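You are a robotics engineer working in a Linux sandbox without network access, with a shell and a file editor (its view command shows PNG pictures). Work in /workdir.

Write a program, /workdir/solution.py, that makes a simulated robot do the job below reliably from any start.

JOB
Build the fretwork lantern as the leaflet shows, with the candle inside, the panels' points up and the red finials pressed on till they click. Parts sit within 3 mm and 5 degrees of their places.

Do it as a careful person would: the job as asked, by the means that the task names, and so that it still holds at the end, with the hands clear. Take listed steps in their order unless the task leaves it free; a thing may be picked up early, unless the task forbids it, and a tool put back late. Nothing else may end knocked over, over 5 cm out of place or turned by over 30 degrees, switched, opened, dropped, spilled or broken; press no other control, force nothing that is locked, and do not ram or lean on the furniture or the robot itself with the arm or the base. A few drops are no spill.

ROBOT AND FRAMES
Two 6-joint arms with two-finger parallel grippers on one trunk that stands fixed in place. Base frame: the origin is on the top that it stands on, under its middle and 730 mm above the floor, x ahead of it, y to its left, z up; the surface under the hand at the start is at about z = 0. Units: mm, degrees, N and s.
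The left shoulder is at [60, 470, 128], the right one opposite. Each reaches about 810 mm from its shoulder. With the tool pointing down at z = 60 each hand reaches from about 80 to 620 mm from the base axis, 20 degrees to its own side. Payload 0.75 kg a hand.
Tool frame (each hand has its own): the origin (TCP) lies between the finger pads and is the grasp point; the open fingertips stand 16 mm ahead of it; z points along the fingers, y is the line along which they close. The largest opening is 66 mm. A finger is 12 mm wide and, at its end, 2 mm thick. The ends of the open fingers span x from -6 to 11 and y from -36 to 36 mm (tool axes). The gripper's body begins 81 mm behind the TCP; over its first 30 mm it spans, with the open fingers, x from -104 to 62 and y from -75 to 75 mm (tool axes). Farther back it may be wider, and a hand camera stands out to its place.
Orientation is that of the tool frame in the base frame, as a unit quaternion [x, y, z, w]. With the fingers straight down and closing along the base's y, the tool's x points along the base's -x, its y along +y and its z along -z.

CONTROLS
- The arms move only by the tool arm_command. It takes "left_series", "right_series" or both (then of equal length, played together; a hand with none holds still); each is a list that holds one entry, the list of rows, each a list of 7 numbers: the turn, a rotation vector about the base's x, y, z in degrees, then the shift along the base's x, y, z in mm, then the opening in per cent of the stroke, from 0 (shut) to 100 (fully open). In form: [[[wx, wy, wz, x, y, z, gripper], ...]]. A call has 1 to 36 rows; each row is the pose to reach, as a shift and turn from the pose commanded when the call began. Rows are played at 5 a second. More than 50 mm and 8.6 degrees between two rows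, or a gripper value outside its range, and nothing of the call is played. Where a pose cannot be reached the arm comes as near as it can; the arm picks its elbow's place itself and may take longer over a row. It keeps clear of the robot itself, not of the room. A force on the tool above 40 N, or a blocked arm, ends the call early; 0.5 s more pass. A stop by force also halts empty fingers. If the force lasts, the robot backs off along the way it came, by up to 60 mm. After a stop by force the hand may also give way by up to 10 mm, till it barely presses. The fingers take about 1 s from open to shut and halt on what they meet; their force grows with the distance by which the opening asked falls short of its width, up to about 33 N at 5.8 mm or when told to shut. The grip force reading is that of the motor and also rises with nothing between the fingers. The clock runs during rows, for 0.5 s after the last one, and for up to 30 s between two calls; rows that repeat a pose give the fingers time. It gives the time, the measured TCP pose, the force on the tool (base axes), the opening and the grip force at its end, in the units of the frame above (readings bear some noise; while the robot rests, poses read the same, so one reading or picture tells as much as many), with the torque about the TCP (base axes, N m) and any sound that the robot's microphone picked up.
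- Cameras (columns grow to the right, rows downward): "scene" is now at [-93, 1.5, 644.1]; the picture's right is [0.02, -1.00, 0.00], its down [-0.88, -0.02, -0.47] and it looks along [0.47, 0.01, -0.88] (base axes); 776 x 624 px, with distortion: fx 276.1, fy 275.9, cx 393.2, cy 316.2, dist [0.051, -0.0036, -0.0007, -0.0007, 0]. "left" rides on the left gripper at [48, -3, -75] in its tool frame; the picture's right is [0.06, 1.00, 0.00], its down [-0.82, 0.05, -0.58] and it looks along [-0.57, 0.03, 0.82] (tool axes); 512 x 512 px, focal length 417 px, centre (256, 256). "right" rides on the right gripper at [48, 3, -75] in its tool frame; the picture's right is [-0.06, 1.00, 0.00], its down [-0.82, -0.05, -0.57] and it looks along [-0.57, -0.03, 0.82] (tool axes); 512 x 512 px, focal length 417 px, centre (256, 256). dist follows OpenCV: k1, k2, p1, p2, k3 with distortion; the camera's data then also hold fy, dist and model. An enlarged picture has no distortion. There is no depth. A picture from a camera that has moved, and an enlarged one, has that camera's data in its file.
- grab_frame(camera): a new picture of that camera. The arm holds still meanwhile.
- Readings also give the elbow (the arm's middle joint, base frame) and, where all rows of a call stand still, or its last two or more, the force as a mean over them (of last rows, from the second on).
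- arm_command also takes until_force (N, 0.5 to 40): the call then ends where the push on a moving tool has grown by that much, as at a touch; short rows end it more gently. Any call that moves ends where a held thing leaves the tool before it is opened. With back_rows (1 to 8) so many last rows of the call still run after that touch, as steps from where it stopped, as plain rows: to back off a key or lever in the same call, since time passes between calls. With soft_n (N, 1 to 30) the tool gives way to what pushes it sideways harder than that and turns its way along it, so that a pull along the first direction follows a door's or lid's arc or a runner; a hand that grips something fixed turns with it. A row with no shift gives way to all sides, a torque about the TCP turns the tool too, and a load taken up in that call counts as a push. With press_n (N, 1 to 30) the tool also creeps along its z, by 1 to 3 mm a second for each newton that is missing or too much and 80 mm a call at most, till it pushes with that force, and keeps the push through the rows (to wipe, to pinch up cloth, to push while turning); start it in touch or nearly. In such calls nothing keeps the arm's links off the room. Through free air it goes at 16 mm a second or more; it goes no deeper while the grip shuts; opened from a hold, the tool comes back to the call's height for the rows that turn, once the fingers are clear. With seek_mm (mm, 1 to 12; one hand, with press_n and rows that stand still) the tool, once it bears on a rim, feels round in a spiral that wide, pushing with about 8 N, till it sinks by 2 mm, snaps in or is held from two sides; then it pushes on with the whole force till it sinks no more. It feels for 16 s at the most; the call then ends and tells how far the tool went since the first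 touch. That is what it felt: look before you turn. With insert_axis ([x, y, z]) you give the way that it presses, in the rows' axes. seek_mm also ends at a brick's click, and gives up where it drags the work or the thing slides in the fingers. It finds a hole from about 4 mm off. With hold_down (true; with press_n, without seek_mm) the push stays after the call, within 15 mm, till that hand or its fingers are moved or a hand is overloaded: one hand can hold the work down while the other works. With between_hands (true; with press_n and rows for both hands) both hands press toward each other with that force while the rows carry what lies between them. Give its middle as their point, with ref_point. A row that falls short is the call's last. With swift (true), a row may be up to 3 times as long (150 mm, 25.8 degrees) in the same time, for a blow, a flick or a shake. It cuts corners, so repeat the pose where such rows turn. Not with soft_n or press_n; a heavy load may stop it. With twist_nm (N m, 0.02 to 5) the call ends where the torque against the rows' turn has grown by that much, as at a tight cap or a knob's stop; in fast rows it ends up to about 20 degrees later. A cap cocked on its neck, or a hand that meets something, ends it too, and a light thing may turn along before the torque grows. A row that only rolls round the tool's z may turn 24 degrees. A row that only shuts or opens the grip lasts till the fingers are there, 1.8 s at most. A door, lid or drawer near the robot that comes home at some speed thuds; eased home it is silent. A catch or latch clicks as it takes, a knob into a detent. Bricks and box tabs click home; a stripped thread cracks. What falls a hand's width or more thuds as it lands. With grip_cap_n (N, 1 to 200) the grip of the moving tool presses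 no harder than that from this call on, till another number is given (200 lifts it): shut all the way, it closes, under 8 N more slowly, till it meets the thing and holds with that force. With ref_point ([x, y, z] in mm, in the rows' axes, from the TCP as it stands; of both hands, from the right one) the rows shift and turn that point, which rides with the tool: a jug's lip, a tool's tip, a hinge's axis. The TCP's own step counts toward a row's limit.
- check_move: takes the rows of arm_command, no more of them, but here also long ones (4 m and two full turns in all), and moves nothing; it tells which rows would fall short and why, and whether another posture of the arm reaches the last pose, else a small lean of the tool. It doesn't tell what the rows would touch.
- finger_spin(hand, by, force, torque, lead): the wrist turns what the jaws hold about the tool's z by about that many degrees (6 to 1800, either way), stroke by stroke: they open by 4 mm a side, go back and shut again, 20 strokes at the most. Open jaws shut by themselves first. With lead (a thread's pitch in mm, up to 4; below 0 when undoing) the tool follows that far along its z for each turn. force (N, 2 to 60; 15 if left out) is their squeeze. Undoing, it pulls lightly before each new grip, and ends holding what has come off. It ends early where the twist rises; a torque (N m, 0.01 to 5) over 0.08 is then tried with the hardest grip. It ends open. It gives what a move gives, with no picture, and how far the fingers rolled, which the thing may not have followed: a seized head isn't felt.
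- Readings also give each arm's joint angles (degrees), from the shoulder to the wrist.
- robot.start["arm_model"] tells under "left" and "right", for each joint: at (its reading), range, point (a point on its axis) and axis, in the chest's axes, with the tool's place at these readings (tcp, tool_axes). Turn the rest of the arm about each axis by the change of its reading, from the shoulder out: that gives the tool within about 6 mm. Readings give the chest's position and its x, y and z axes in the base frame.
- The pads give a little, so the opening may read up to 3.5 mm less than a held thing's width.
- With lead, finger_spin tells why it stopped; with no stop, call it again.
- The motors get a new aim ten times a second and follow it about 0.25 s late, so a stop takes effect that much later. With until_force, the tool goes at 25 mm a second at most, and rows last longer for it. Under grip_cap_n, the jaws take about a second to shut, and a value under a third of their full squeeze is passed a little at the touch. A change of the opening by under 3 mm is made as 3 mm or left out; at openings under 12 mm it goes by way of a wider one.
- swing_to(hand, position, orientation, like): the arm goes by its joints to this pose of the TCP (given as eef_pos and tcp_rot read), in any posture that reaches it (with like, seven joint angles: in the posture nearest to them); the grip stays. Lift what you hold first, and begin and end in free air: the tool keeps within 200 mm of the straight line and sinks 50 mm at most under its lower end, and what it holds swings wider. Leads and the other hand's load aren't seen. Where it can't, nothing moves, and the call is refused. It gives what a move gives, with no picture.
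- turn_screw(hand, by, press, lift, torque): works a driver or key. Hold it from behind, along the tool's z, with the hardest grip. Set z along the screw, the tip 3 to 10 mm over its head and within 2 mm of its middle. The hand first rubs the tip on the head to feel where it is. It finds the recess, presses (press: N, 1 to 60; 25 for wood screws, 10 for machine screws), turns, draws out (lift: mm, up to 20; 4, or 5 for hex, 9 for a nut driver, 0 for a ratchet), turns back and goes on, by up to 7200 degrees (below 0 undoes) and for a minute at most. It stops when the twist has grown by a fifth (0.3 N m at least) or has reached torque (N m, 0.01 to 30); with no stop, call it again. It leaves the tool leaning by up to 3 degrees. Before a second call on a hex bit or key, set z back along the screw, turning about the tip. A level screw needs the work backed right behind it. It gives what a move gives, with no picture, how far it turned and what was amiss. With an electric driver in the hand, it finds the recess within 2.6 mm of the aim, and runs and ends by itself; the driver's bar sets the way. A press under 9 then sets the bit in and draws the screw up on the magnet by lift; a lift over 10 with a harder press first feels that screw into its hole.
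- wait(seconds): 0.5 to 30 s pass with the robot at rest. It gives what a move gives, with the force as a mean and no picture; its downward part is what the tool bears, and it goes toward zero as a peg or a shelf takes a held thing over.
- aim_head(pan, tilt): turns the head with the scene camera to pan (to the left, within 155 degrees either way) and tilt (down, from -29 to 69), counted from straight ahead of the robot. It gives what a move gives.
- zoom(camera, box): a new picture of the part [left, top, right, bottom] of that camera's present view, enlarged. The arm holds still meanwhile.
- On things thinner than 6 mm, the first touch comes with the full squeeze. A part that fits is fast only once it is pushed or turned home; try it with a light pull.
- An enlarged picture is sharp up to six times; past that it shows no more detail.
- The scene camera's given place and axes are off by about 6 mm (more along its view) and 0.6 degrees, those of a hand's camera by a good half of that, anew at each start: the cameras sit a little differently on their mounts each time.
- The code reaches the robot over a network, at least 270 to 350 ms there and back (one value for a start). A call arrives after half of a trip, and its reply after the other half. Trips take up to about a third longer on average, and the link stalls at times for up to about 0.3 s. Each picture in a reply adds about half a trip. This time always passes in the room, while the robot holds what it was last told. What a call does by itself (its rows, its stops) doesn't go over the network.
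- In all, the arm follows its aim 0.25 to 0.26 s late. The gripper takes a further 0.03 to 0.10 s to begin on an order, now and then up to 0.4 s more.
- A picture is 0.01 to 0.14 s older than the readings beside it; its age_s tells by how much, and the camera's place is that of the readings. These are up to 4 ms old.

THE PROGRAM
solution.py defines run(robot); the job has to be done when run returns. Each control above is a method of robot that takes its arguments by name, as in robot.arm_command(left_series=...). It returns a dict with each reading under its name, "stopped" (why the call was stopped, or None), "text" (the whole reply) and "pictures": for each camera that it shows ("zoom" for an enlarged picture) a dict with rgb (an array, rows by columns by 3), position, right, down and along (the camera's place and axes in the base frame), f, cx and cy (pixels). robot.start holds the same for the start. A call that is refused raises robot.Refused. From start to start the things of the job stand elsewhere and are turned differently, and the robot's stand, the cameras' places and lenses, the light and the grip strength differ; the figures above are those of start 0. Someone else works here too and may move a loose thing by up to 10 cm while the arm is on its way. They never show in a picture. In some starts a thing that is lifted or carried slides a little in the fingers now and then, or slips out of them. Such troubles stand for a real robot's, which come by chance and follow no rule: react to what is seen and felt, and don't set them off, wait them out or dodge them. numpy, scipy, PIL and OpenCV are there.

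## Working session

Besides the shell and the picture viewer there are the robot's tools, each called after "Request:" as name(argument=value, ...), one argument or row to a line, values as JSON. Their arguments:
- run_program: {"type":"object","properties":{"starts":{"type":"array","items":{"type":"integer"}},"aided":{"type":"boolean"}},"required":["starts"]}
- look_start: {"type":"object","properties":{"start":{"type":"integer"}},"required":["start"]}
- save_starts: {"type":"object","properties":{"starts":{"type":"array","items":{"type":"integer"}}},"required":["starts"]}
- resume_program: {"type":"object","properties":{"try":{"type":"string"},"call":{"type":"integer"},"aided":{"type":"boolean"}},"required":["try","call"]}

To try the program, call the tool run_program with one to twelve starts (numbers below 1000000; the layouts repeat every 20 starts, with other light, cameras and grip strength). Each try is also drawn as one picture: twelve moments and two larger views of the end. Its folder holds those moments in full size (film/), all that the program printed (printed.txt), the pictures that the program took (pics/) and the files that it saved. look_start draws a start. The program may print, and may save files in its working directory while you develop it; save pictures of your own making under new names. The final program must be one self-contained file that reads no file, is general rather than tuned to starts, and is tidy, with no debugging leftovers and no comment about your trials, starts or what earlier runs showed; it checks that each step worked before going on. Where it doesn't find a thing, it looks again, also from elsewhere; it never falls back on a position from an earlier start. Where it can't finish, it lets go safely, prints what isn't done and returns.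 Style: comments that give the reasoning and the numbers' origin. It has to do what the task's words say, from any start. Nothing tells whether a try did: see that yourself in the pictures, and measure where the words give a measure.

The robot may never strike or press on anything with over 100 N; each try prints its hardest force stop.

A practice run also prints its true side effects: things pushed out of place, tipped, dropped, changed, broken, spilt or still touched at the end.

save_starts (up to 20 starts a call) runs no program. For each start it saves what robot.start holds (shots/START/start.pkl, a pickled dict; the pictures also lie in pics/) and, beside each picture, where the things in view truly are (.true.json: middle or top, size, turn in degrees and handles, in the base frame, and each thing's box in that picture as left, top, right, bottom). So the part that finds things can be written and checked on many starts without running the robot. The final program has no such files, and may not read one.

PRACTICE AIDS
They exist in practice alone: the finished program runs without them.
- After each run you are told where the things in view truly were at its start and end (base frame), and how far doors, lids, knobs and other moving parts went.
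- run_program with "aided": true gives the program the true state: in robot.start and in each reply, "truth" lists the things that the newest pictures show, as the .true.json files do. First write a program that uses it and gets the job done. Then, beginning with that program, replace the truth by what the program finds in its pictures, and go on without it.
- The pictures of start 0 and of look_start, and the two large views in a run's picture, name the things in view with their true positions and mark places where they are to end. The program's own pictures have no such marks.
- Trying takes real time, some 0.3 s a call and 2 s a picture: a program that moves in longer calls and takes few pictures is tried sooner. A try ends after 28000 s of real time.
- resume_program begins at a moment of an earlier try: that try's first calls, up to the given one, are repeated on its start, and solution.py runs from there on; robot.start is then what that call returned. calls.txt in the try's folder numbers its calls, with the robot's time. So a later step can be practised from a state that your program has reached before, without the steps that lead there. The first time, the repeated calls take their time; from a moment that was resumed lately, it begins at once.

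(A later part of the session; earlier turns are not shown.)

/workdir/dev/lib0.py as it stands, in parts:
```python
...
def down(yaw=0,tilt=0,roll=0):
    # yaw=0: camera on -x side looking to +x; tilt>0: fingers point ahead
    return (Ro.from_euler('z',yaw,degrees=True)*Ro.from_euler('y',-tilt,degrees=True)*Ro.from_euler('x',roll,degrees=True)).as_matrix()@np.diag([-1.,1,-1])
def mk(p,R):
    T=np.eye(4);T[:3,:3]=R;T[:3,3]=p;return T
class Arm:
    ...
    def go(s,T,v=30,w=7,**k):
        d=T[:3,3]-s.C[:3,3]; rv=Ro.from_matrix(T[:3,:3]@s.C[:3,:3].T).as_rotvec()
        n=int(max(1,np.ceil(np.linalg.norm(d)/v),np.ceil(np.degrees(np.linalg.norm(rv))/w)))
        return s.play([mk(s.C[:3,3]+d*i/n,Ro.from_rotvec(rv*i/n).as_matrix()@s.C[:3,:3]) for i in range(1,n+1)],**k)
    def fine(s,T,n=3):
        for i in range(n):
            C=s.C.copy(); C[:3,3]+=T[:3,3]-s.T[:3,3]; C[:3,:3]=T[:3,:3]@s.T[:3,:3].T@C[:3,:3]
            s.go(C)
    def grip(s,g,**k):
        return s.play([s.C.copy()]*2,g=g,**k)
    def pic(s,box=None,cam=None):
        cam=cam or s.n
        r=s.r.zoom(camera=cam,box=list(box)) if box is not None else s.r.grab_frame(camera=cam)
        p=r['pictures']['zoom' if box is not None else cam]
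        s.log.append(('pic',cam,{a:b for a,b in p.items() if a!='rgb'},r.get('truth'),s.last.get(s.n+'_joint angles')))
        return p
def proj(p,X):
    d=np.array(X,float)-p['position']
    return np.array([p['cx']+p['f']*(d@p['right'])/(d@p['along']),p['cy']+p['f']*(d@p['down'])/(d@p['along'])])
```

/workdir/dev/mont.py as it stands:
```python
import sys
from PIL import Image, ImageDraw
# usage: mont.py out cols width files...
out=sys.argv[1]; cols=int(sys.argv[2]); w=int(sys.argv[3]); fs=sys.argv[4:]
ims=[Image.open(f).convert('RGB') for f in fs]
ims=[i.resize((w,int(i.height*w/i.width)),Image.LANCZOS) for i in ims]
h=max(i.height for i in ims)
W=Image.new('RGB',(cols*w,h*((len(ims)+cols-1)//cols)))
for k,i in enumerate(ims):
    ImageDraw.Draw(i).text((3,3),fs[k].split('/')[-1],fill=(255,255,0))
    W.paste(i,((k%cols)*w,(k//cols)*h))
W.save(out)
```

Request:
run_program(
  starts=[0],
  aided=true,
)

```text
start 0: the program ran to its end; ended at 28 s after 24 calls; force stops 0; side effects: lantern post is still touched; picture: runs/004_start0/film.png
truly, at the start (base frame, mm): lantern foot middle [220.0, 24.0, 11.0], turned 168.0 degrees; grooved post middle [173.0, 336.0, 75.0], turned 0.0 degrees; fretwork panel middle [303.0, 322.0, 56.0], turned 0.0 degrees; grooved post middle [173.0, 282.0, 75.0], turned 90.0 degrees; fretwork panel middle [303.0, 268.0, 56.0], turned 0.0 degrees; grooved post middle [173.0, 228.0, 75.0], turned -90.0 degrees; fretwork panel middle [303.0, 218.0, 56.0], turned 0.0 degrees; grooved post middle [173.0, 174.0, 75.0], turned 0.0 degrees; fretwork panel middle [303.0, 168.0, 56.0], turned 0.0 degrees; brass candle cup middle [429.0, -285.0, 7.0], turned 40.0 degrees; votive candle middle [160.0, -102.0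, 20.0], turned -34.0 degrees; lantern roof middle [348.0, -155.0, 17.0], turned -90.0 degrees; brass cowl middle [40.0, -316.0, 20.0], turned -137.0 degrees; wooden finial middle [341.0, -352.0, 12.0], turned -132.0 degrees; wooden finial middle [384.0, 98.0, 12.0], turned -40.0 degrees; wooden finial middle [362.0, 46.0, 12.0], turned -123.0 degrees
truly, at the end (base frame, mm): lantern foot middle [220.0, 24.0, 11.0], turned 168.0 degrees; grooved post middle [173.0, 336.0, 75.0], turned 0.0 degrees; fretwork panel middle [303.0, 322.0, 56.0], turned 0.0 degrees; grooved post middle [173.0, 282.0, 75.0], turned 90.0 degrees; fretwork panel middle [303.0, 268.0, 56.0], turned 0.0 degrees; grooved post middle [173.0, 228.0, 75.0], turned -90.0 degrees; fretwork panel middle [303.0, 218.0, 56.0], turned 0.0 degrees; grooved post middle [173.0, 180.0, 128.0], turned -1.0 degrees; fretwork panel middle [303.0, 168.0, 56.0], turned 0.0 degrees; votive candle middle [160.0, -102.0, 20.0], turned -34.0 degrees; lantern roof middle [348.0, -155.0, 17.0], turned -90.0 degrees; brass cowl middle [40.0, -316.0, 20.0], turned -137.0 degrees; wooden finial middle [341.0, -352.0, 12.0], turned -132.0 degrees; wooden finial middle [384.0, 98.0, 12.0], turned -40.0 degrees; wooden finial middle [362.0, 46.0, 12.0], turned -123.0 degrees; wooden finial middle [249.0, -114.0, 12.0], turned 161.0 degrees
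clock: 21.2
left_eef_pos: [170.3, 174.5, 112.0]
left_tcp_rot: [-0.001, 1.0, 0.004, -0.004]
left_wrist_force: [-0.1, -1.8, 0.1]
left_mean force: [-0.56, -0.53, -0.02]
left_torque: [-0.16, 0.04, 0.04]
left_opening: 19.4
left_grasp_force: 32.8
left_joint angles: [69.3, -3.3, 0.0, 116.7, 0.4, 67.2, 69.3]
left_elbow: [75.2, 430.0, 431.0]
right_eef_pos: [172.5, 19.4, 164.1]
right_tcp_rot: [0.677, -0.675, -0.216, -0.197]
right_wrist_force: [0.8, 0.9, 0.3]
right_mean force: [0.16, 1.66, -0.34]
right_torque: [-0.05, 0.04, -0.02]
right_opening: 66.1
right_grasp_force: 0.0
right_joint angles: [72.7, 9.4, 0.0, 97.0, 16.5, 42.4, -26.6]
right_elbow: [92.2, -367.1, 413.9]
left joints allow a turn about the tool's z of: [240.0, -100.0]
chest position: [0.1, 0.2, 128.1]
chest axes: [[1.0, 0.0, 0.0], [0.0, 1.0, 0.0], [0.0, 0.0, 1.0]]
head pan, tilt: [1.3, 62.1]
clock: 25.4
left_eef_pos: [170.8, 175.8, 163.3]
left_tcp_rot: [0.0, 1.0, 0.017, -0.007]
left_wrist_force: [0.6, -0.2, -0.9]
left_torque: [0.0, -0.04, 0.02]
left_opening: 19.0
left_grasp_force: 32.6
left_joint angles: [69.3, -5.6, 0.0, 109.0, 0.1, 78.7, 69.3]
left_elbow: [71.0, 442.1, 432.1]
right_eef_pos: [172.6, 19.3, 164.3]
right_tcp_rot: [0.677, -0.675, -0.217, -0.198]
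right_wrist_force: [-0.1, 2.2, -0.5]
right_torque: [-0.04, 0.03, 0.0]
right_opening: 66.1
right_grasp_force: 0.1
right_joint angles: [72.7, 9.4, 0.0, 97.0, 16.5, 42.4, -26.6]
right_elbow: [92.2, -367.1, 413.9]
left joints allow a turn about the tool's z of: [240.0, -100.0]
chest position: [0.1, 0.2, 128.1]
chest axes: [[1.0, 0.0, 0.0], [0.0, 1.0, 0.0], [0.0, 0.0, 1.0]]
head pan, tilt: [1.3, 62.1]
```

```bash
cd /workdir/runs/004*; ls pics | grep png; python3 /workdir/dev/mont.py /tmp/a.png 4 400 $(ls pics/*.png | grep -v 000_)
```

```text
000_left.png
000_right.png
000_scene.png
005_right.png
006_left.png
012_left.png
013_right.png
018_left.png
019_right.png
021_left.png
023_right.png
025_left.png
026_right.png
027_zoom.png
029_zoom.png
```

View /tmp/a.png

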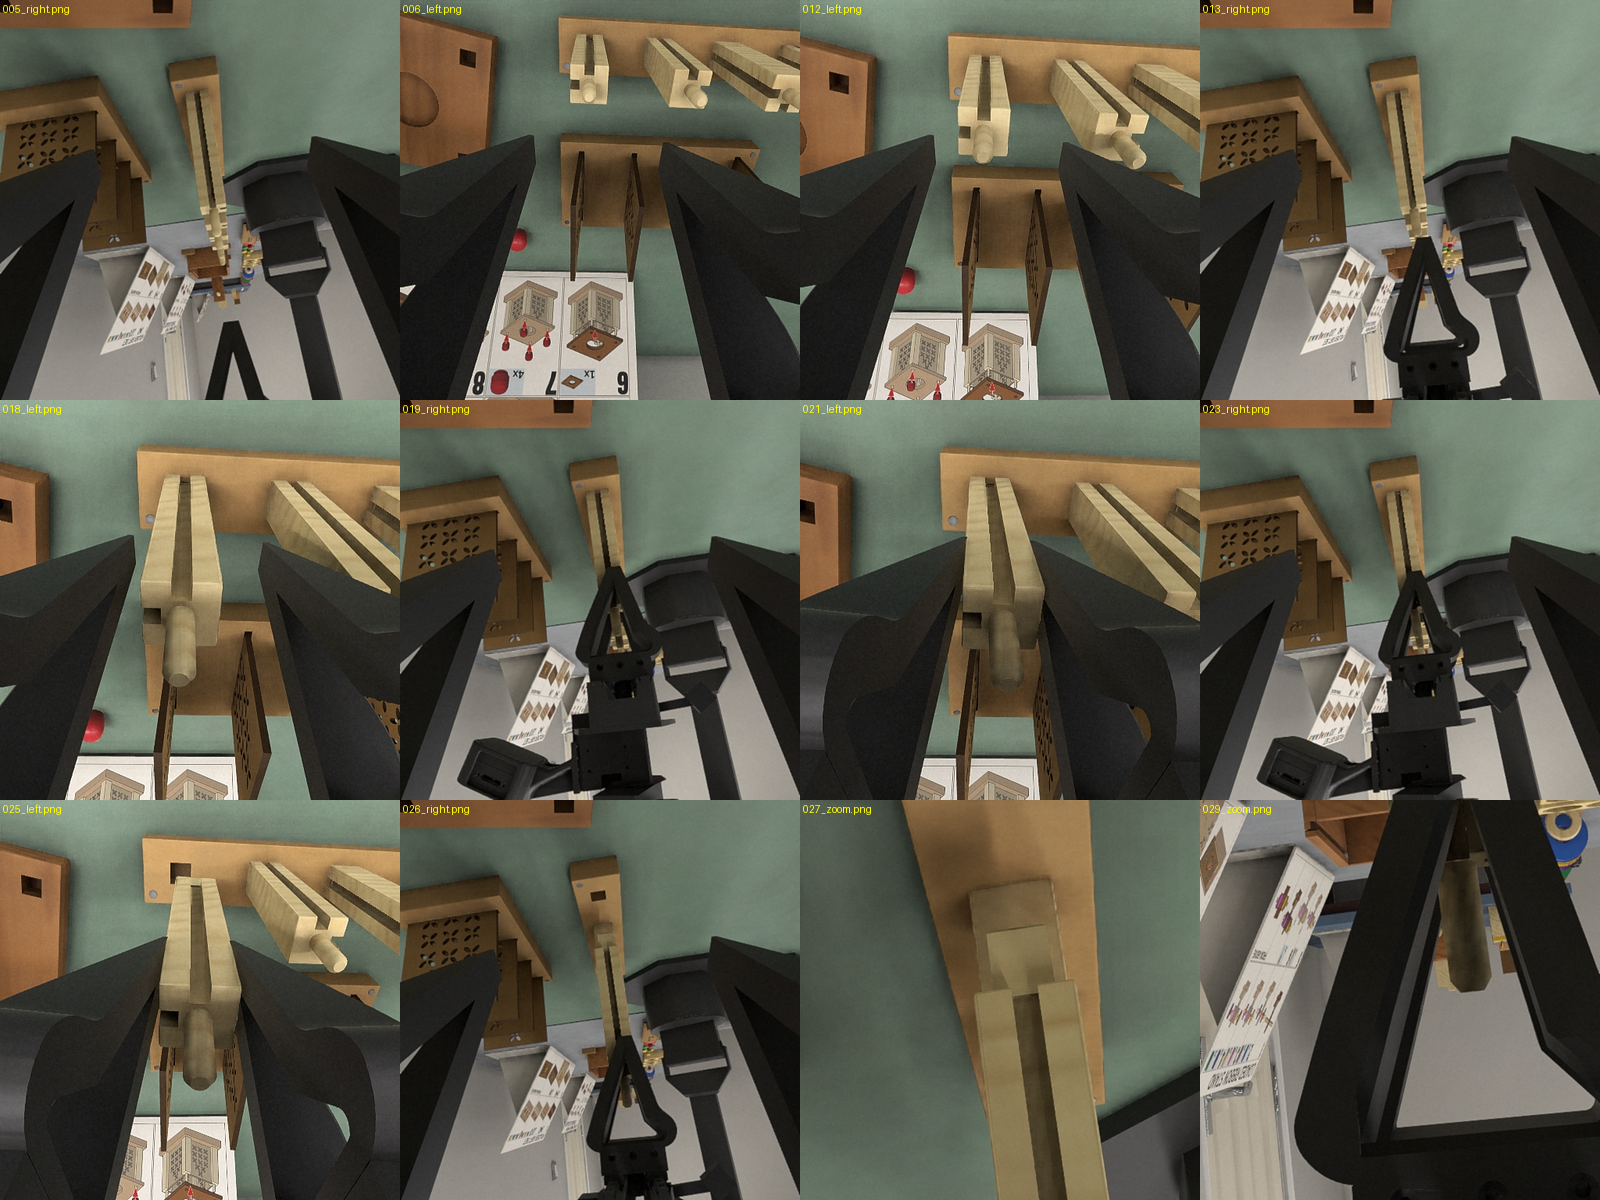

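```bash
cd /workdir; cat > solution.py <<'EOF'
import sys; sys.path.insert(0,'/workdir/dev')
from lib0 import *
import cv2
def zoomat(A,X,half):
    p=A.r.start['pictures']['scene']; u=proj(p,X)
    return A.pic([u[0]-half,u[1]-half*.8,u[0]+half,u[1]+half*.8],cam='scene')
def lift(A,h,v=10):
    C=A.C.copy(); C[2,3]+=h; return A.go(C,v=v)
def run(robot):
    log=[]
    L=Arm(robot,'left',log); R=Arm(robot,'right',log)
    R.go(mk([250,-300,250],down(0)))
    def show(A,p,yaw,length,tilts=(90,)):
        for t in tilts:
            A.go(mk(p,down(yaw,t)))
            X=A.T[:3,3]+A.T[:3,2]*length/2
            zoomat(A,X,max(40,length*.65))
    L.go(mk([173,172,220],down(0)),g=60)
    L.go(mk([173,172,115],down(0)),v=10);L.fine(mk([173,172,115],down(0)),2)
    L.grip(0); lift(L,140)
    show(L,[150,80,330],-90,110,(90,))
    zoomat(L,L.T[:3,3]+L.T[:3,2]*100,32); zoomat(L,L.T[:3,3]-L.T[:3,2]*20,32)
    L.go(mk([300,330,300],down(0))); L.go(mk([420,380,130],down(0))); L.grip(60); lift(L,100)
    L.go(mk([303,166,220],down(0)),g=40)
    L.pic()
    L.go(mk([303,166,98],down(0)),v=10);L.fine(mk([303,166,98],down(0)),2)
    L.grip(0); lift(L,140); L.pic()
    L.go(mk([150,80,330],down(-90,90)))
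    T=mk([150,80,330],down(-90,90)@Ro.from_euler('z',-60,degrees=True).as_matrix()); L.go(T)
    zoomat(L,L.T[:3,3]+L.T[:3,2]*45,64)
    zoomat(L,L.T[:3,3]+L.T[:3,2]*90,40)
    L.go(mk([250,300,330],down(0)))
    for (x,y,z,g) in ((341,-352,14,60),(429,-285,14,100),(160,-102,28,100),(40,-316,32,60)):
        yaw=0 if x>100 else 60
        R.go(mk([x,y,150],down(yaw)),g=g)
        R.go(mk([x,y,z+50],down(yaw)));R.fine(mk([x,y,z+50],down(yaw)),2); R.pic()
        R.go(mk([x,y,z+4],down(yaw)),v=10);R.fine(mk([x,y,z+4],down(yaw)),2); R.pic()
        print(R.grip(0)['right_opening']); lift(R,150); R.pic()
        R.go(mk([200,-100,300],down(45)))
        show(R,[150,-20,350],90,0,(90,))
        show(R,[100,-20,380],140,0,(110,))
        R.go(mk([200,-100,300],down(45)))
        R.go(mk([x,y,150],down(yaw)));R.go(mk([x,y,z+6],down(yaw)),v=10);R.grip(g); lift(R,150)
    pickle.dump(log,open('log.pkl','wb'))
EOF
```

```text
(no output)
```

Request:
run_program(
  starts=[0],
  aided=true,
)

```text
start 0: the program ran to its end; ended at 233 s after 117 calls; force stops 0; side effects: none; picture: runs/005_start0/film.png
truly, at the start (base frame, mm): lantern foot middle [220.0, 24.0, 11.0], turned 168.0 degrees; grooved post middle [173.0, 336.0, 75.0], turned 0.0 degrees; fretwork panel middle [303.0, 322.0, 56.0], turned 0.0 degrees; grooved post middle [173.0, 282.0, 75.0], turned 90.0 degrees; fretwork panel middle [303.0, 268.0, 56.0], turned 0.0 degrees; grooved post middle [173.0, 228.0, 75.0], turned -90.0 degrees; fretwork panel middle [303.0, 218.0, 56.0], turned 0.0 degrees; grooved post middle [173.0, 174.0, 75.0], turned 0.0 degrees; fretwork panel middle [303.0, 168.0, 56.0], turned 0.0 degrees; brass candle cup middle [429.0, -285.0, 7.0],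 turned 40.0 degrees; votive candle middle [160.0, -102.0, 20.0], turned -34.0 degrees; lantern roof middle [348.0, -155.0, 17.0], turned -90.0 degrees; brass cowl middle [40.0, -316.0, 20.0], turned -137.0 degrees; wooden finial middle [341.0, -352.0, 12.0], turned -132.0 degrees; wooden finial middle [384.0, 98.0, 12.0], turned -40.0 degrees; wooden finial middle [362.0, 46.0, 12.0], turned -123.0 degrees
truly, at the end (base frame, mm): lantern foot middle [220.0, 24.0, 11.0], turned 168.0 degrees; grooved post middle [173.0, 336.0, 75.0], turned 0.0 degrees; fretwork panel middle [303.0, 322.0, 56.0], turned 0.0 degrees; grooved post middle [173.0, 282.0, 75.0], turned 90.0 degrees; fretwork panel middle [303.0, 268.0, 56.0], turned 0.0 degrees; grooved post middle [173.0, 228.0, 75.0], turned -90.0 degrees; fretwork panel middle [303.0, 218.0, 56.0], turned 0.0 degrees; grooved post middle [367.0, 355.0, 10.0], turned 71.0 degrees; fretwork panel middle [302.0, 170.0, 56.0], turned 0.0 degrees; brass candle cup middle [433.0, -285.0, 7.0], turned 38.0 degrees; votive candle middle [162.0, -103.0, 20.0], turned -35.0 degrees; lantern roof middle [348.0, -155.0, 17.0], turned -90.0 degrees; brass cowl middle [40.0, -316.0, 20.0], turned -137.0 degrees; wooden finial middle [384.0, 98.0, 12.0], turned -40.0 degrees; wooden finial middle [362.0, 46.0, 12.0], turned -123.0 degrees; wooden finial middle [249.0, -114.0, 12.0], turned 161.0 degrees
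20.1
44.1
34.6
0.0
```

```bash
cd /workdir/runs/005*; ls pics | grep png | tr '\n' ' '; python3 /workdir/dev/mont.py /tmp/a.png 4 450 $(ls pics/*zoom.png | grep -v 000_)
```

```text
000_left.png 000_right.png 000_scene.png 011_zoom.png 012_zoom.png 013_zoom.png 021_left.png 029_left.png 033_zoom.png 034_zoom.png 042_right.png 046_right.png 050_right.png 054_zoom.png 057_zoom.png 071_right.png 075_right.png 079_right.png 083_zoom.png 086_zoom.png 098_right.png 103_right.png 107_right.png 110_zoom.png 113_zoom.png 125_right.png 131_right.png 134_right.png 138_zoom.png 140_zoom.png 
```

View /tmp/a.png

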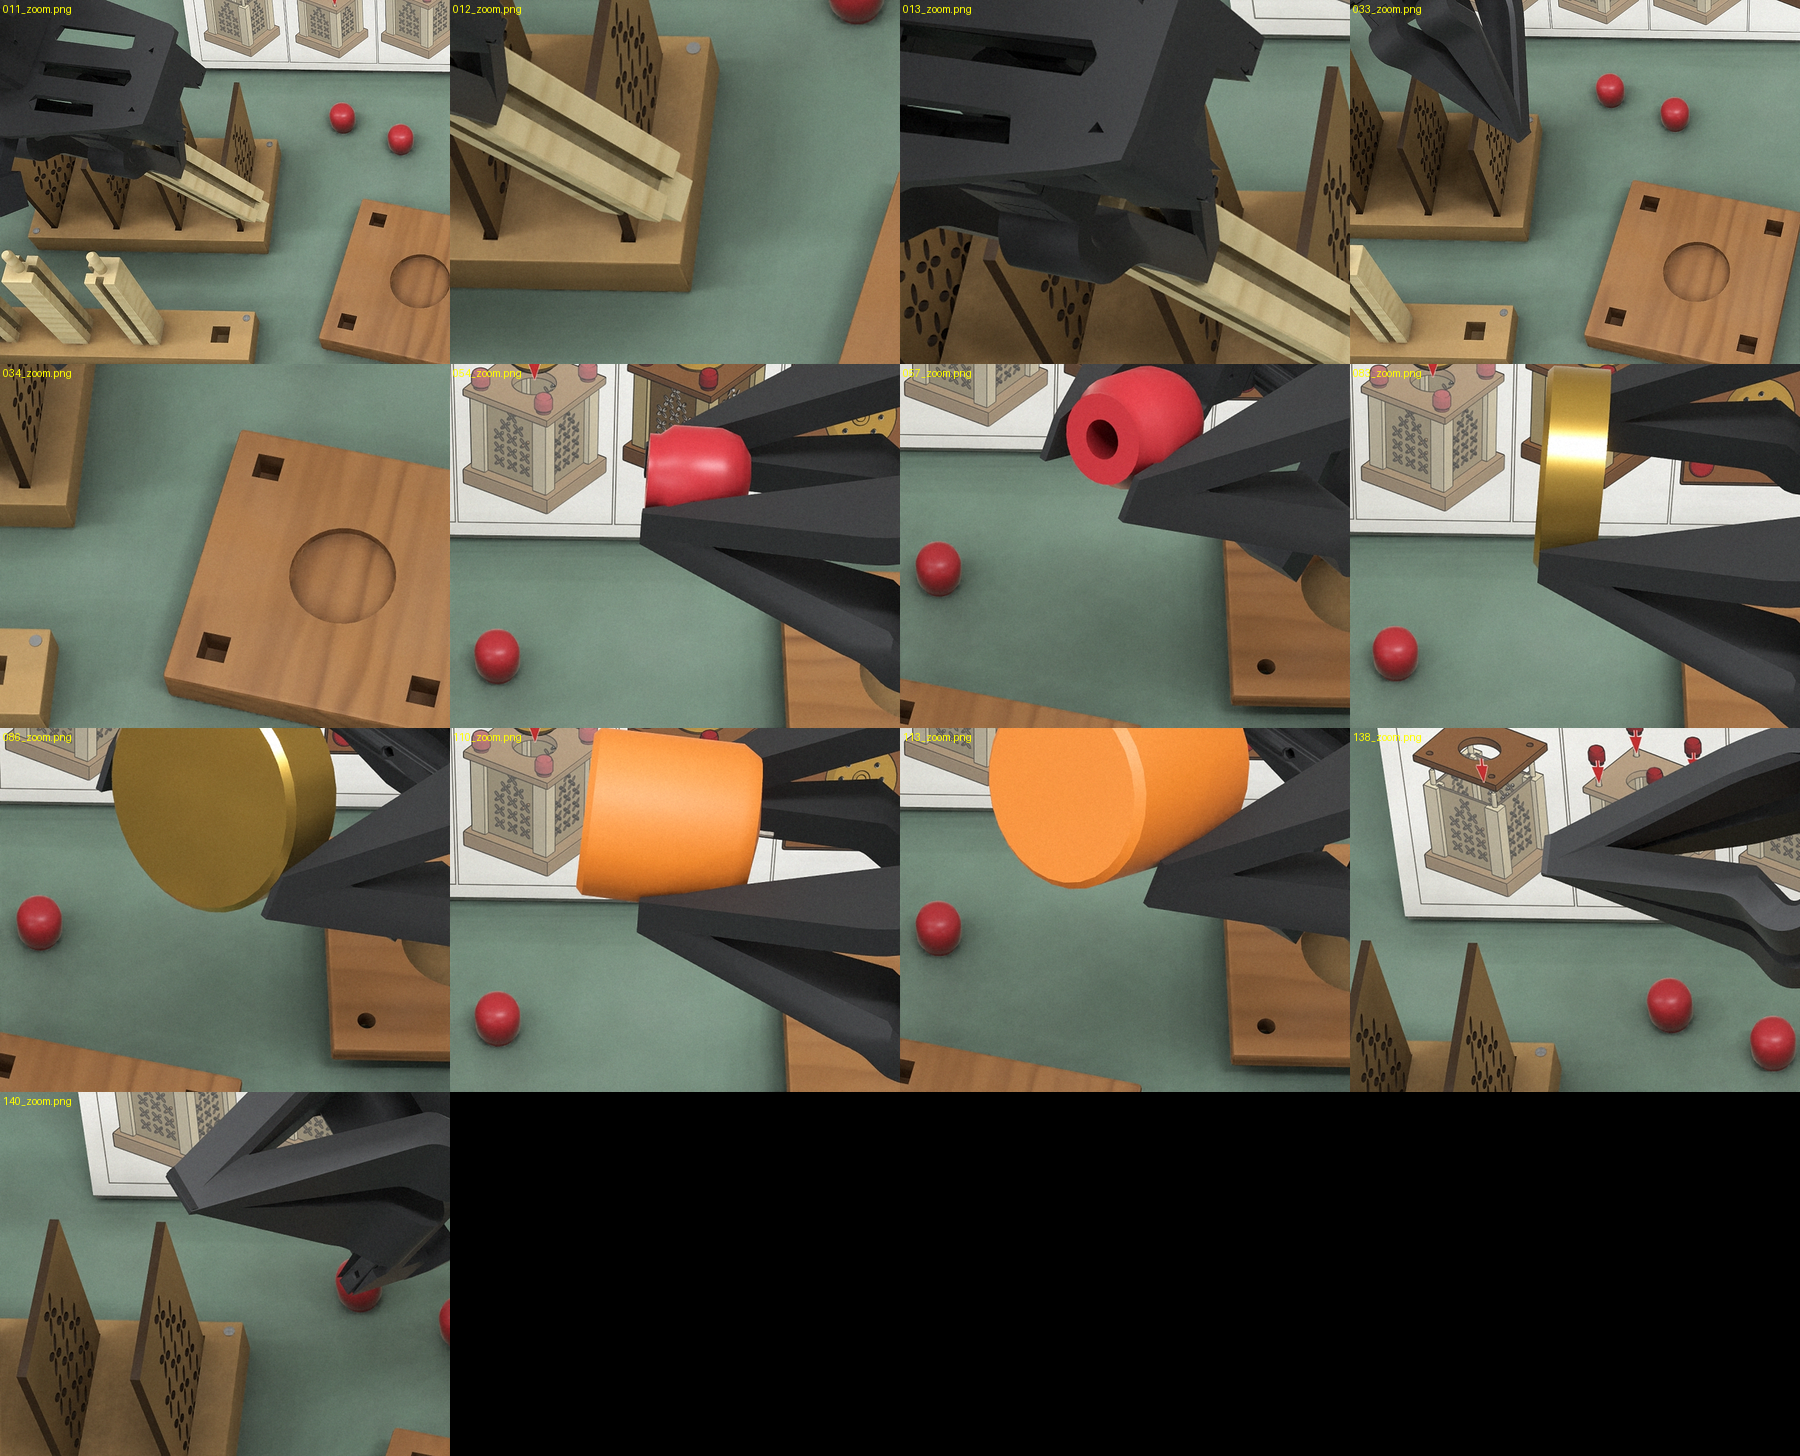

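```bash
cd /workdir/runs/005*; python3 /workdir/dev/mont.py /tmp/a.png 5 360 $(ls pics/*[tt].png | grep -v 000_); cat > /tmp/a.py <<'EOF'
import pickle,numpy as np
log=pickle.load(open('log.pkl','rb'))
for i,e in enumerate(log):
    if e[0]=='cmd' and (i<34 or i>95):
        n=e[1];r=e[3]
        extra=[l for l in r['text'].split('\n') if ':' not in l or len(l)>70]
        print(i,n,np.round(e[2][:3,3]),r[n+'_eef_pos'],r[n+'_opening'],r[n+'_joint angles'],r['clock'],extra)
EOF
python3 /tmp/a.py | cut -c1-420
```

```text
0 right [ 250. -300.  250.] [251.7, -297.2, 253.7] 66.1 [41.9, -19.0, 0.0, 104.8, 0.2, 94.2, 41.8] 2.0 []
1 left [173. 172. 220.] [173.2, 172.3, 221.9] 39.9 [69.4, -7.6, 0.0, 99.8, -0.3, 87.9, 68.9] 4.1 []
2 left [173. 172. 115.] [172.8, 173.5, 121.8] 39.9 [69.4, -4.6, 0.0, 116.2, -0.3, 67.6, 69.0] 7.1 []
3 left [173. 170. 108.] [172.5, 171.4, 113.9] 39.9 [69.4, -3.2, 0.0, 116.3, 0.0, 66.9, 69.4] 8.1 []
4 left [174. 171. 109.] [172.3, 171.5, 113.6] 39.9 [69.4, -3.2, 0.0, 116.3, 0.0, 66.9, 69.4] 9.1 []
5 left [174. 171. 109.] [172.2, 171.6, 113.5] 19.4 [69.3, -3.2, 0.0, 116.3, 0.1, 66.9, 69.4] 10.8 []
6 left [174. 171. 249.] [172.1, 172.8, 245.3] 19.4 [69.4, -6.7, 0.0, 94.4, 0.0, 94.0, 69.3] 14.4 []
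7 left [150.  80. 330.] [167.7, 149.5, 269.4] 19.4 [76.7, -17.1, 0.0, 102.9, -9.2, 74.1, 61.5] 16.3 ["left hand out of reach, approached as far as the arm can: row 5 (row 5: the arm would meet the robot's body; short by 5.0 mm and 5.0 degrees)"]
11 left [300. 330. 300.] [259.2, 308.3, 252.3] 19.4 [36.5, 3.9, 0.0, 88.8, 4.2, 125.4, 65.6] 21.1 ['left hand out of reach, approached as far as the arm can: row 12 (row 12: joint 5 at its end (1 is at the shoulder); short by 11.0 mm and 5.0 degrees)']
12 left [420. 380. 130.] [375.3, 356.5, 85.7] 19.4 [22.7, 26.4, 0.0, 88.9, -5.0, 102.9, 51.7] 23.5 []
13 left [420. 380. 130.] [376.1, 356.4, 85.1] 39.1 [22.7, 26.5, 0.0, 88.8, -5.0, 102.9, 51.7] 26.0 []
14 left [420. 380. 230.] [379.4, 356.6, 172.1] 39.1 [22.5, 22.6, 0.0, 78.2, -5.7, 118.5, 49.9] 28.9 []
15 left [303. 166. 220.] [263.9, 145.4, 169.8] 26.2 [51.5, 29.5, 0.0, 66.9, 14.2, 119.5, 82.8] 31.5 []
17 left [303. 166.  98.] [263.8, 143.9, 51.7] 26.2 [51.6, 36.0, 0.0, 78.8, 12.7, 100.9, 78.6] 35.4 []
18 left [342. 188. 144.] [292.1, 155.0, 92.7] 25.1 [53.1, 11.5, 0.0, 101.7, 1.2, 67.6, 51.8] 37.8 []
19 left [353. 199. 150.] [297.1, 158.9, 97.3] 24.7 [52.3, 10.5, 0.0, 102.0, 0.8, 67.4, 51.3] 38.8 []
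20 left [353. 199. 150.] [308.6, 170.9, 98.9] 0.0 [50.5, 9.9, 0.0, 102.6, -0.4, 67.2, 51.0] 40.4 []
21 left [353. 199. 290.] [312.1, 175.7, 233.2] 0.0 [49.9, 6.0, 0.0, 81.6, -0.9, 93.3, 50.6] 44.1 []
23 left [150.  80. 330.] [187.0, 100.1, 263.5] 0.0 [76.6, -15.8, 0.0, 107.8, -13.7, 53.3, 53.6] 47.0 ["left hand out of reach, approached as far as the arm can: row 8 (row 8: the arm would meet the robot's body; short by 21.0 mm and 7.0 degrees)"]
24 left [150.  80. 330.] [183.8, 102.4, 263.2] 0.0 [49.2, -1.7, 0.0, 97.6, 47.6, 83.2, 34.1] 49.6 []
27 left [250. 300. 330.] [248.6, 243.3, 266.2] 0.0 [36.9, 8.6, 0.0, 81.9, 24.6, 125.3, 70.7] 53.5 ['left hand out of reach, approached as far as the arm can: row 10 (row 10: joint 5 at its end (1 is at the shoulder); short by 15.0 mm and 6.0 degrees)']
28 right [ 341. -352.  150.] [339.8, -352.0, 157.8] 39.9 [22.6, -9.2, 0.0, 113.9, 0.4, 74.6, 22.6] 55.4 []
29 right [ 341. -352.   64.] [340.9, -351.6, 72.7] 39.9 [22.6, -2.3, 0.0, 124.0, 0.5, 57.6, 22.3] 56.8 []
30 right [ 341. -352.   55.] [340.4, -351.7, 62.5] 39.9 [22.5, -1.0, 0.0, 124.8, 0.5, 56.1, 22.3] 57.9 []
31 right [ 342. -353.   57.] [339.5, -354.6, 61.1] 39.9 [22.5, -0.8, 0.0, 124.8, -0.2, 56.6, 22.3] 58.9 []
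33 right [ 341. -352.   18.] [340.3, -351.6, 24.3] 39.9 [22.5, 3.5, 0.0, 128.2, 0.8, 47.6, 22.2] 61.0 []
96 right [ -60. -491.   48.] [137.5, -149.3, 108.8] 39.5 [76.4, -0.7, 0.0, 114.4, -0.1, 66.5, 64.4] 187.8 ["right hand out of reach, approached as far as the arm can: row 1 (row 1: the arm would meet the robot's body; short by 17.0 mm and 4.0 degrees)"]
97 right [-157. -657.   21.] [137.4, -149.4, 108.7] 39.5 [76.5, -0.8, 0.0, 114.5, -0.1, 66.5, 64.4] 188.8 ["right hand out of reach, approached as far as the arm can: row 1 (row 1: the arm would meet the robot's body; short by 28.0 mm and 7.0 degrees)"]
99 right [  20. -350.   35.] [256.8, 69.6, 115.4] 39.5 [70.3, 59.1, 0.0, 14.6, -1.0, 106.8, 118.4] 195.4 ['right hand out of reach, approached as far as the arm can: row 26 (row 26: the arm is stretched; short by 7.0 mm and 2.0 degrees)']
100 right [  40. -316.   36.] [258.1, 71.2, 105.3] 39.5 [70.3, 60.0, 0.0, 14.9, -1.0, 106.0, 118.9] 196.4 ['right hand out of reach, approached as far as the arm can: row 1 (row 1: the arm is stretched; short by 10.0 mm and 2.0 degrees)']
101 right [-178. -703.  -33.] [129.9, -166.6, 78.4] 39.5 [76.3, -1.1, 0.0, 121.3, 1.3, 60.3, 59.4] 199.4 ["right hand out of reach, approached as far as the arm can: row 10 (row 10: the arm would meet the robot's body; short by 7.0 mm and 2.0 degrees)"]
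102 right [-268. -853.  -76.] [129.4, -167.1, 78.1] 39.5 [76.4, -1.1, 0.0, 121.5, 1.3, 60.2, 59.3] 200.4 ["right hand out of reach, approached as far as the arm can: row 1 (row 1: the arm would meet the robot's body; short by 26.0 mm and 6.0 degrees)"]
104 right [-268. -853.  -76.] [129.0, -167.4, 78.0] 0.0 [76.5, -1.2, 0.0, 121.5, 1.1, 60.2, 59.3] 202.6 []
105 right [-268. -853.   74.] [129.6, -167.1, 221.9] 0.0 [76.4, -8.4, 0.0, 100.7, 1.0, 88.9, 59.6] 206.4 []
107 right [ 200. -100.  300.] [230.5, -1.7, 268.4] 0.0 [69.8, 42.6, 0.0, 15.2, 0.6, 122.9, 89.1] 209.2 ['right hand out of reach, approached as far as the arm can: row 7 (row 7: joint 5 at its end (1 is at the shoulder); short by 9.0 mm and 2.0 degrees)']
108 right [150. -20. 350.] [178.5, 78.6, 324.3] 0.0 [70.7, 5.0, 0.0, 103.8, 130.6, 27.4, -69.6] 213.2 []
110 right [100. -20. 380.] [130.8, 78.8, 349.8] 0.0 [63.4, 27.5, 0.0, 79.2, 113.3, 83.6, -44.9] 216.2 []
112 right [ 200. -100.  300.] [232.4, -3.0, 270.5] 0.0 [69.4, 41.6, 0.0, 16.9, 0.9, 121.9, 89.1] 221.5 []
113 right [  40. -316.  150.] [141.0, -123.6, 187.7] 0.0 [76.6, -0.1, 0.0, 97.9, 0.4, 82.3, 87.7] 223.9 ["right hand out of reach, approached as far as the arm can: row 7 (row 7: the arm would meet the robot's body; short by 23.0 mm and 1.0 degrees)"]
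114 right [  40. -316.   38.] [140.1, -125.1, 83.6] 0.0 [76.7, 4.9, 0.0, 112.5, 0.5, 61.8, 87.7] 227.1 []
115 right [  40. -316.   38.] [140.1, -125.4, 82.7] 39.9 [76.7, 5.1, 0.0, 112.6, 0.5, 61.7, 87.7] 229.0 []
116 right [  40. -316.  188.] [140.3, -124.8, 222.2] 39.9 [76.6, -0.4, 0.0, 91.7, 0.4, 89.6, 87.8] 232.9 []
```

View /tmp/a.png

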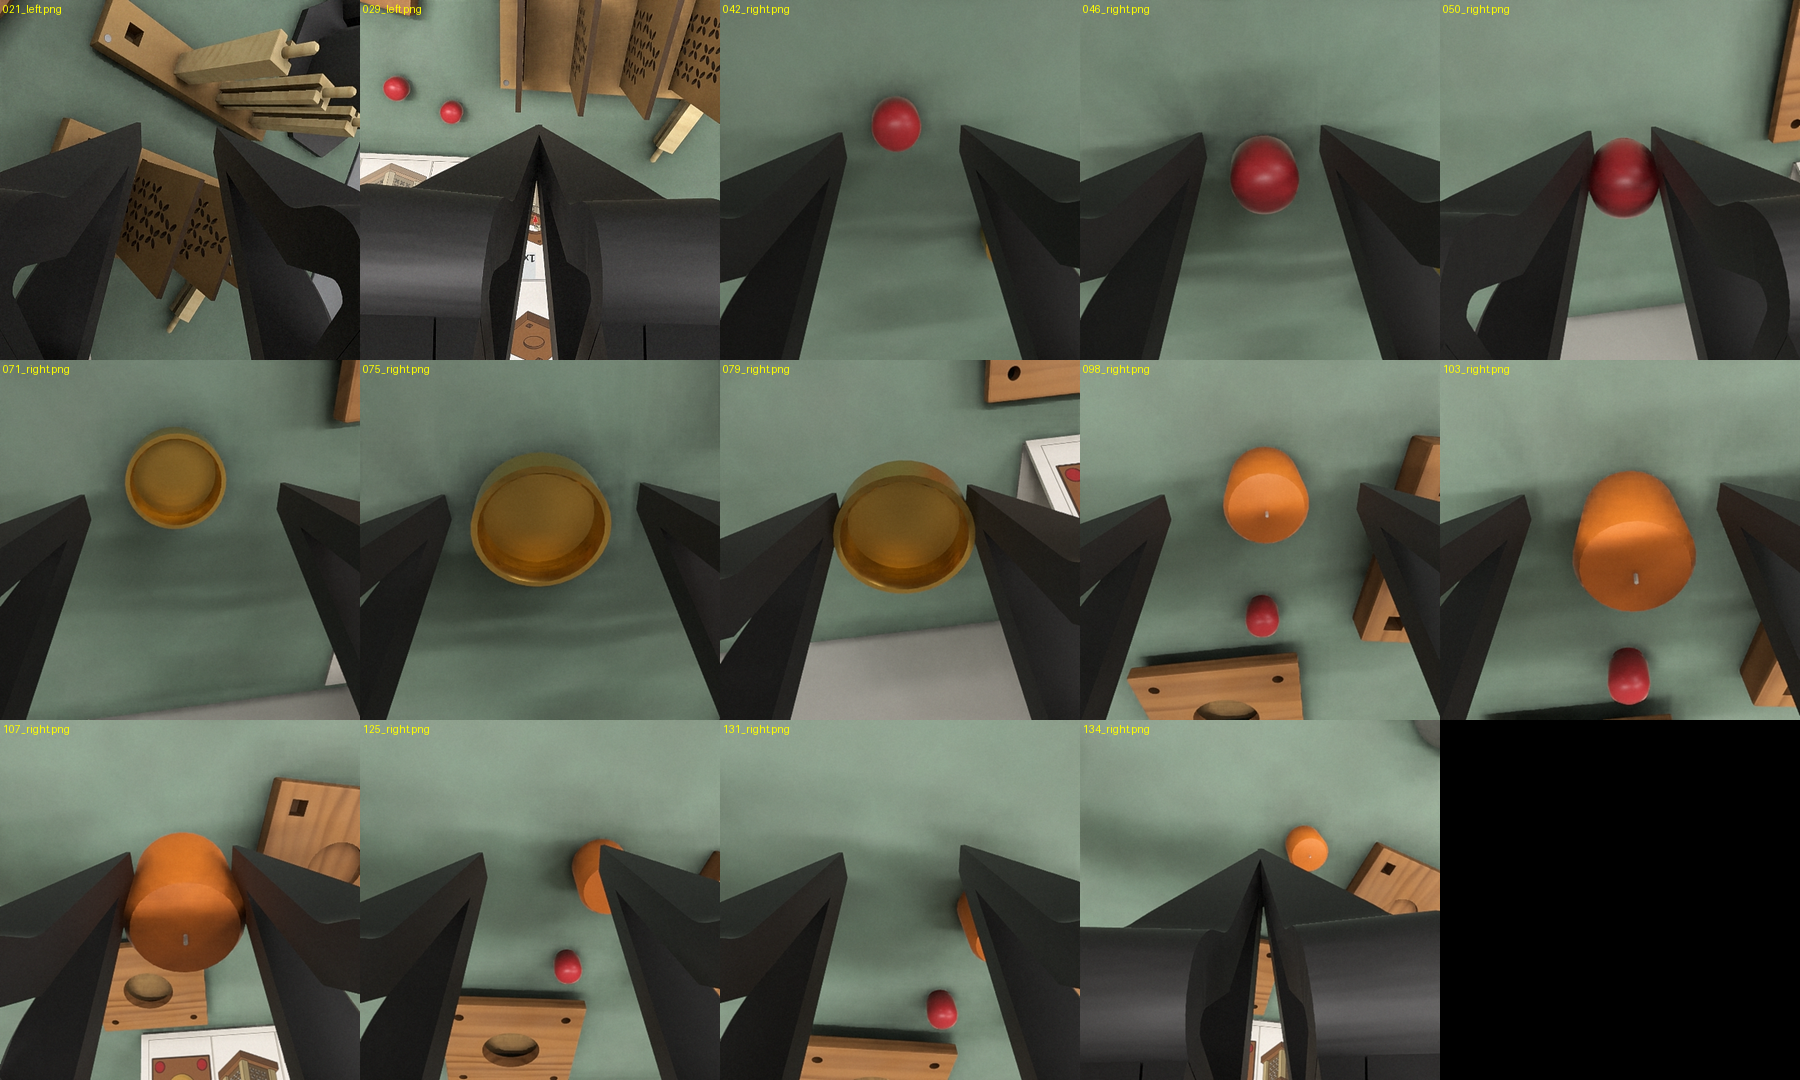

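```bash
cd /workdir; cat > solution.py <<'EOF'
import sys; sys.path.insert(0,'/workdir/dev')
from lib0 import *
def run(robot):
    log=[]
    L=Arm(robot,'left',log); R=Arm(robot,'right',log)
    R.go(mk([250,-250,100],down(30)))
    def chk(A,T):
        row=list(map(float,np.r_[Ro.from_matrix(T[:3,:3]@A.C[:3,:3].T).as_rotvec(degrees=True),T[:3,3]-A.C[:3,3],100]))
        r=robot.check_move(**{A.n+'_series':[[row]]})
        return r
    for p in [(40,-316,30),(-69,-99,18),(20,-196,18),(18,91,18),(75,-27,60),(96,53,18),(116,14,18),(8,-204,28),(-29,-212,18),(98,-332,18),(27,-76,18),(117,-346,18),(530,-343,30)]:
        az=np.degrees(np.arctan2(p[1]+470,p[0]-60))
        for yaw,tilt in ((az,0),(az+90,0),(az-90,0),(az,30),(180,40),(160,60)):
            r=chk(R,mk(p,down(yaw,tilt)))
            print(p,round(yaw),tilt,repr(r['text']))
    print(r)
EOF
```

```text
(no output)
```

Request:
run_program(
  starts=[0],
)

```text
start 0: the program ran to its end; ended at 29 s after 79 calls; force stops 0; side effects: none; picture: runs/006_start0/film.png
truly, at the start (base frame, mm): lantern foot middle [220.0, 24.0, 11.0], turned 168.0 degrees; grooved post middle [173.0, 336.0, 75.0], turned 0.0 degrees; fretwork panel middle [303.0, 322.0, 56.0], turned 0.0 degrees; grooved post middle [173.0, 282.0, 75.0], turned 90.0 degrees; fretwork panel middle [303.0, 268.0, 56.0], turned 0.0 degrees; grooved post middle [173.0, 228.0, 75.0], turned -90.0 degrees; fretwork panel middle [303.0, 218.0, 56.0], turned 0.0 degrees; grooved post middle [173.0, 174.0, 75.0], turned 0.0 degrees; fretwork panel middle [303.0, 168.0, 56.0], turned 0.0 degrees; brass candle cup middle [429.0, -285.0, 7.0], turned 40.0 degrees; votive candle middle [160.0, -102.0, 20.0], turned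 -34.0 degrees; lantern roof middle [348.0, -155.0, 17.0], turned -90.0 degrees; brass cowl middle [40.0, -316.0, 20.0], turned -137.0 degrees; wooden finial middle [341.0, -352.0, 12.0], turned -132.0 degrees; wooden finial middle [384.0, 98.0, 12.0], turned -40.0 degrees; wooden finial middle [362.0, 46.0, 12.0], turned -123.0 degrees
truly, at the end (base frame, mm): lantern foot middle [220.0, 24.0, 11.0], turned 168.0 degrees; grooved post middle [173.0, 336.0, 75.0], turned 0.0 degrees; fretwork panel middle [303.0, 322.0, 56.0], turned 0.0 degrees; grooved post middle [173.0, 282.0, 75.0], turned 90.0 degrees; fretwork panel middle [303.0, 268.0, 56.0], turned 0.0 degrees; grooved post middle [173.0, 228.0, 75.0], turned -90.0 degrees; fretwork panel middle [303.0, 218.0, 56.0], turned 0.0 degrees; grooved post middle [173.0, 174.0, 75.0], turned 0.0 degrees; fretwork panel middle [303.0, 168.0, 56.0], turned 0.0 degrees; brass candle cup middle [429.0, -285.0, 7.0], turned 40.0 degrees; votive candle middle [160.0, -102.0, 20.0], turned -34.0 degrees; lantern roof middle [348.0, -155.0, 17.0], turned -90.0 degrees; brass cowl middle [40.0, -316.0, 20.0], turned -137.0 degrees; wooden finial middle [384.0, 98.0, 12.0], turned -40.0 degrees; wooden finial middle [362.0, 46.0, 12.0], turned -123.0 degrees; wooden finial middle [249.0, -114.0, 12.0], turned 161.0 degrees
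the robot's body; short by 3.0 mm and 1.0 degrees; no clear posture reaches the last pose from here; it does with the tool turned by [-14.0, -5.0, 0.0] degrees about the base axes)"
(117, -346, 18) 155 0 "right hand would fall short: row 1 (row 1: the arm would meet the robot's body; short by 42.0 mm and 29.0 degrees; no clear posture reaches the last pose from here)"
(117, -346, 18) -25 0 "right hand would fall short: row 1 (row 1: the arm would meet the robot's body; short by 47.0 mm and 14.0 degrees; no clear posture reaches the last pose from here)"
(117, -346, 18) 65 30 "right hand would fall short: row 1 (row 1: the arm would meet the robot's body; short by 41.0 mm and 11.0 degrees; no clear posture reaches the last pose from here; it does with the tool turned by [-27.0, 12.0, 0.0] degrees about the base axes)"
(117, -346, 18) 180 40 "right hand would fall short: row 1 (row 1: the arm would meet the robot's body; short by 31.0 mm and 25.0 degrees; no clear posture reaches the last pose from here)"
(117, -346, 18) 160 60 "right hand would fall short: row 1 (row 1: the arm would meet the robot's body; short by 58.0 mm and 43.0 degrees; no clear posture reaches the last pose from here)"
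(530, -343, 30) 15 0 'every row is in reach'
(530, -343, 30) 105 0 'every row is in reach'
(530, -343, 30) -75 0 'every row is in reach'
(530, -343, 30) 15 30 'every row is in reach'
(530, -343, 30) 180 40 'right hand would fall short: row 1 (row 1: joint 5 at its end (1 is at the shoulder); short by 18.0 mm and 8.0 degrees; no clear posture reaches the last pose from here; it does with the tool turned by [16.0, -21.0, -14.0] degrees about the base axes)'
(530, -343, 30) 160 60 'right hand would fall short: row 1 (row 1: joint 5 at its end (1 is at the shoulder); short by 35.0 mm and 16.0 degrees; no clear posture reaches the last pose from here; it does with the tool turned by [3.0, -24.0, -18.0] degrees about the base axes)'
{'stopped': None, 'text': 'right hand would fall short: row 1 (row 1: joint 5 at its end (1 is at the shoulder); short by 35.0 mm and 16.0 degrees; no clear posture reaches the last pose from here; it does with the tool turned by [3.0, -24.0, -18.0] degrees about the base axes)', 'right hand would fall short': 'row 1 (row 1: joint 5 at its end (1 is at the shoulder); short by 35.0 mm and 16.0 degrees; no clear posture reaches the last pose from here; it does with the tool turned by [3.0, -24.0, -18.0] degrees about the base axes)', 'pictures': {}}
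```

```bash
cd /workdir/runs/006*; head -3 printed.txt; sed -e 's/right hand//g; s/the arm would meet the robot.s body/BODY/g' printed.txt | cut -c1-260 | awk 'NR%6==1 || NR%6==5'
```

```text
(40, -316, 30) 97 0 "right hand would fall short: row 1 (row 1: the arm would meet the robot's body; short by 61.0 mm and 18.0 degrees; no clear posture reaches the last pose from here; it does with the tool turned by [-4.0, 30.0, 0.0] degrees about the base axes)"
(40, -316, 30) 187 0 "right hand would fall short: row 1 (row 1: the arm would meet the robot's body; short by 62.0 mm and 42.0 degrees; no clear posture reaches the last pose from here)"
(40, -316, 30) 7 0 "right hand would fall short: row 1 (row 1: the arm would meet the robot's body; short by 68.0 mm and 7.0 degrees; no clear posture reaches the last pose from here)"
(40, -316, 30) 97 0 " would fall short: row 1 (row 1: BODY; short by 61.0 mm and 18.0 degrees; no clear posture reaches the last pose from here; it does with the tool turned by [-4.0, 30.0, 0.0] degrees about the base axes)"
(40, -316, 30) 180 40 " would fall short: row 1 (row 1: BODY; short by 45.0 mm and 29.0 degrees; no clear posture reaches the last pose from here; it does with the tool turned by [-23.0, 0.0, 20.0] degrees about the base axes)"
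(-69, -99, 18) 109 0 " would fall short: row 1 (row 1: BODY; short by 217.0 mm and 48.0 degrees; no clear posture reaches the last pose from here)"
(-69, -99, 18) 180 40 " would fall short: row 1 (row 1: BODY; short by 103.0 mm and 43.0 degrees; no clear posture reaches the last pose from here)"
(20, -196, 18) 98 0 " would fall short: row 1 (row 1: BODY; short by 103.0 mm and 28.0 degrees; no clear posture reaches the last pose from here)"
(20, -196, 18) 180 40 'every row is in reach'
(18, 91, 18) 94 0 " would fall short: row 1 (row 1: BODY; short by 228.0 mm and 35.0 degrees; no clear posture reaches the last pose from here)"
(18, 91, 18) 180 40 " would fall short: row 1 (row 1: BODY; short by 113.0 mm and 41.0 degrees; no clear posture reaches the last pose from here)"
(75, -27, 60) 88 0 " would fall short: row 1 (row 1: BODY; short by 107.0 mm and 22.0 degrees; no clear posture reaches the last pose from here; it does with the tool turned by [1.0, 30.0, 0.0] degrees about the base axes)"
(75, -27, 60) 180 40 'every row is in reach'
(96, 53, 18) 86 0 " would fall short: row 1 (row 1: BODY; short by 127.0 mm and 21.0 degrees; no clear posture reaches the last pose from here; it does with the tool turned by [2.0, 30.0, 0.0] degrees about the base axes)"
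(96, 53, 18) 180 40 'every row is in reach'
(116, 14, 18) 83 0 " would fall short: row 1 (row 1: BODY; short by 84.0 mm and 15.0 degrees; no clear posture reaches the last pose from here; it does with the tool turned by [2.0, 15.0, 0.0] degrees about the base axes)"
(116, 14, 18) 180 40 'every row is in reach'
(8, -204, 28) 101 0 " would fall short: row 1 (row 1: BODY; short by 111.0 mm and 31.0 degrees; no clear posture reaches the last pose from here)"
(8, -204, 28) 180 40 'every row is in reach'
(-29, -212, 18) 109 0 " would fall short: row 1 (row 1: BODY; short by 148.0 mm and 40.0 degrees; no clear posture reaches the last pose from here)"
(-29, -212, 18) 180 40 " would fall short: row 1 (row 1: BODY; short by 22.0 mm and 11.0 degrees; no clear posture reaches the last pose from here; it does with the tool turned by [0.0, 15.0, 0.0] degrees about the base axes)"
(98, -332, 18) 75 0 'every row is in reach'
(98, -332, 18) 180 40 " would fall short: row 1 (row 1: BODY; short by 29.0 mm and 23.0 degrees; no clear posture reaches the last pose from here; it does with the tool turned by [-23.0, 0.0, 20.0] degrees about the base axes)"
(27, -76, 18) 95 0 " would fall short: row 1 (row 1: BODY; short by 136.0 mm and 30.0 degrees; no clear posture reaches the last pose from here)"
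(27, -76, 18) 180 40 " would fall short: row 1 (row 1: BODY; short by 14.0 mm and 7.0 degrees; no clear posture reaches the last pose from here)"
(117, -346, 18) 65 0 " would fall short: row 1 (row 1: BODY; short by 3.0 mm and 1.0 degrees; no clear posture reaches the last pose from here; it does with the tool turned by [-14.0, -5.0, 0.0] degrees about the base axes)"
(117, -346, 18) 180 40 " would fall short: row 1 (row 1: BODY; short by 31.0 mm and 25.0 degrees; no clear posture reaches the last pose from here)"
(530, -343, 30) 15 0 'every row is in reach'
(530, -343, 30) 180 40 ' would fall short: row 1 (row 1: joint 5 at its end (1 is at the shoulder); short by 18.0 mm and 8.0 degrees; no clear posture reaches the last pose from here; it does with the tool turned by [16.0, -21.0, -14.0] degrees about the base 
{'stopped': None, 'text': ' would fall short: row 1 (row 1: joint 5 at its end (1 is at the shoulder); short by 35.0 mm and 16.0 degrees; no clear posture reaches the last pose from here; it does with the tool turned by [3.0, -24.0, -18.0] degrees about the ba
```

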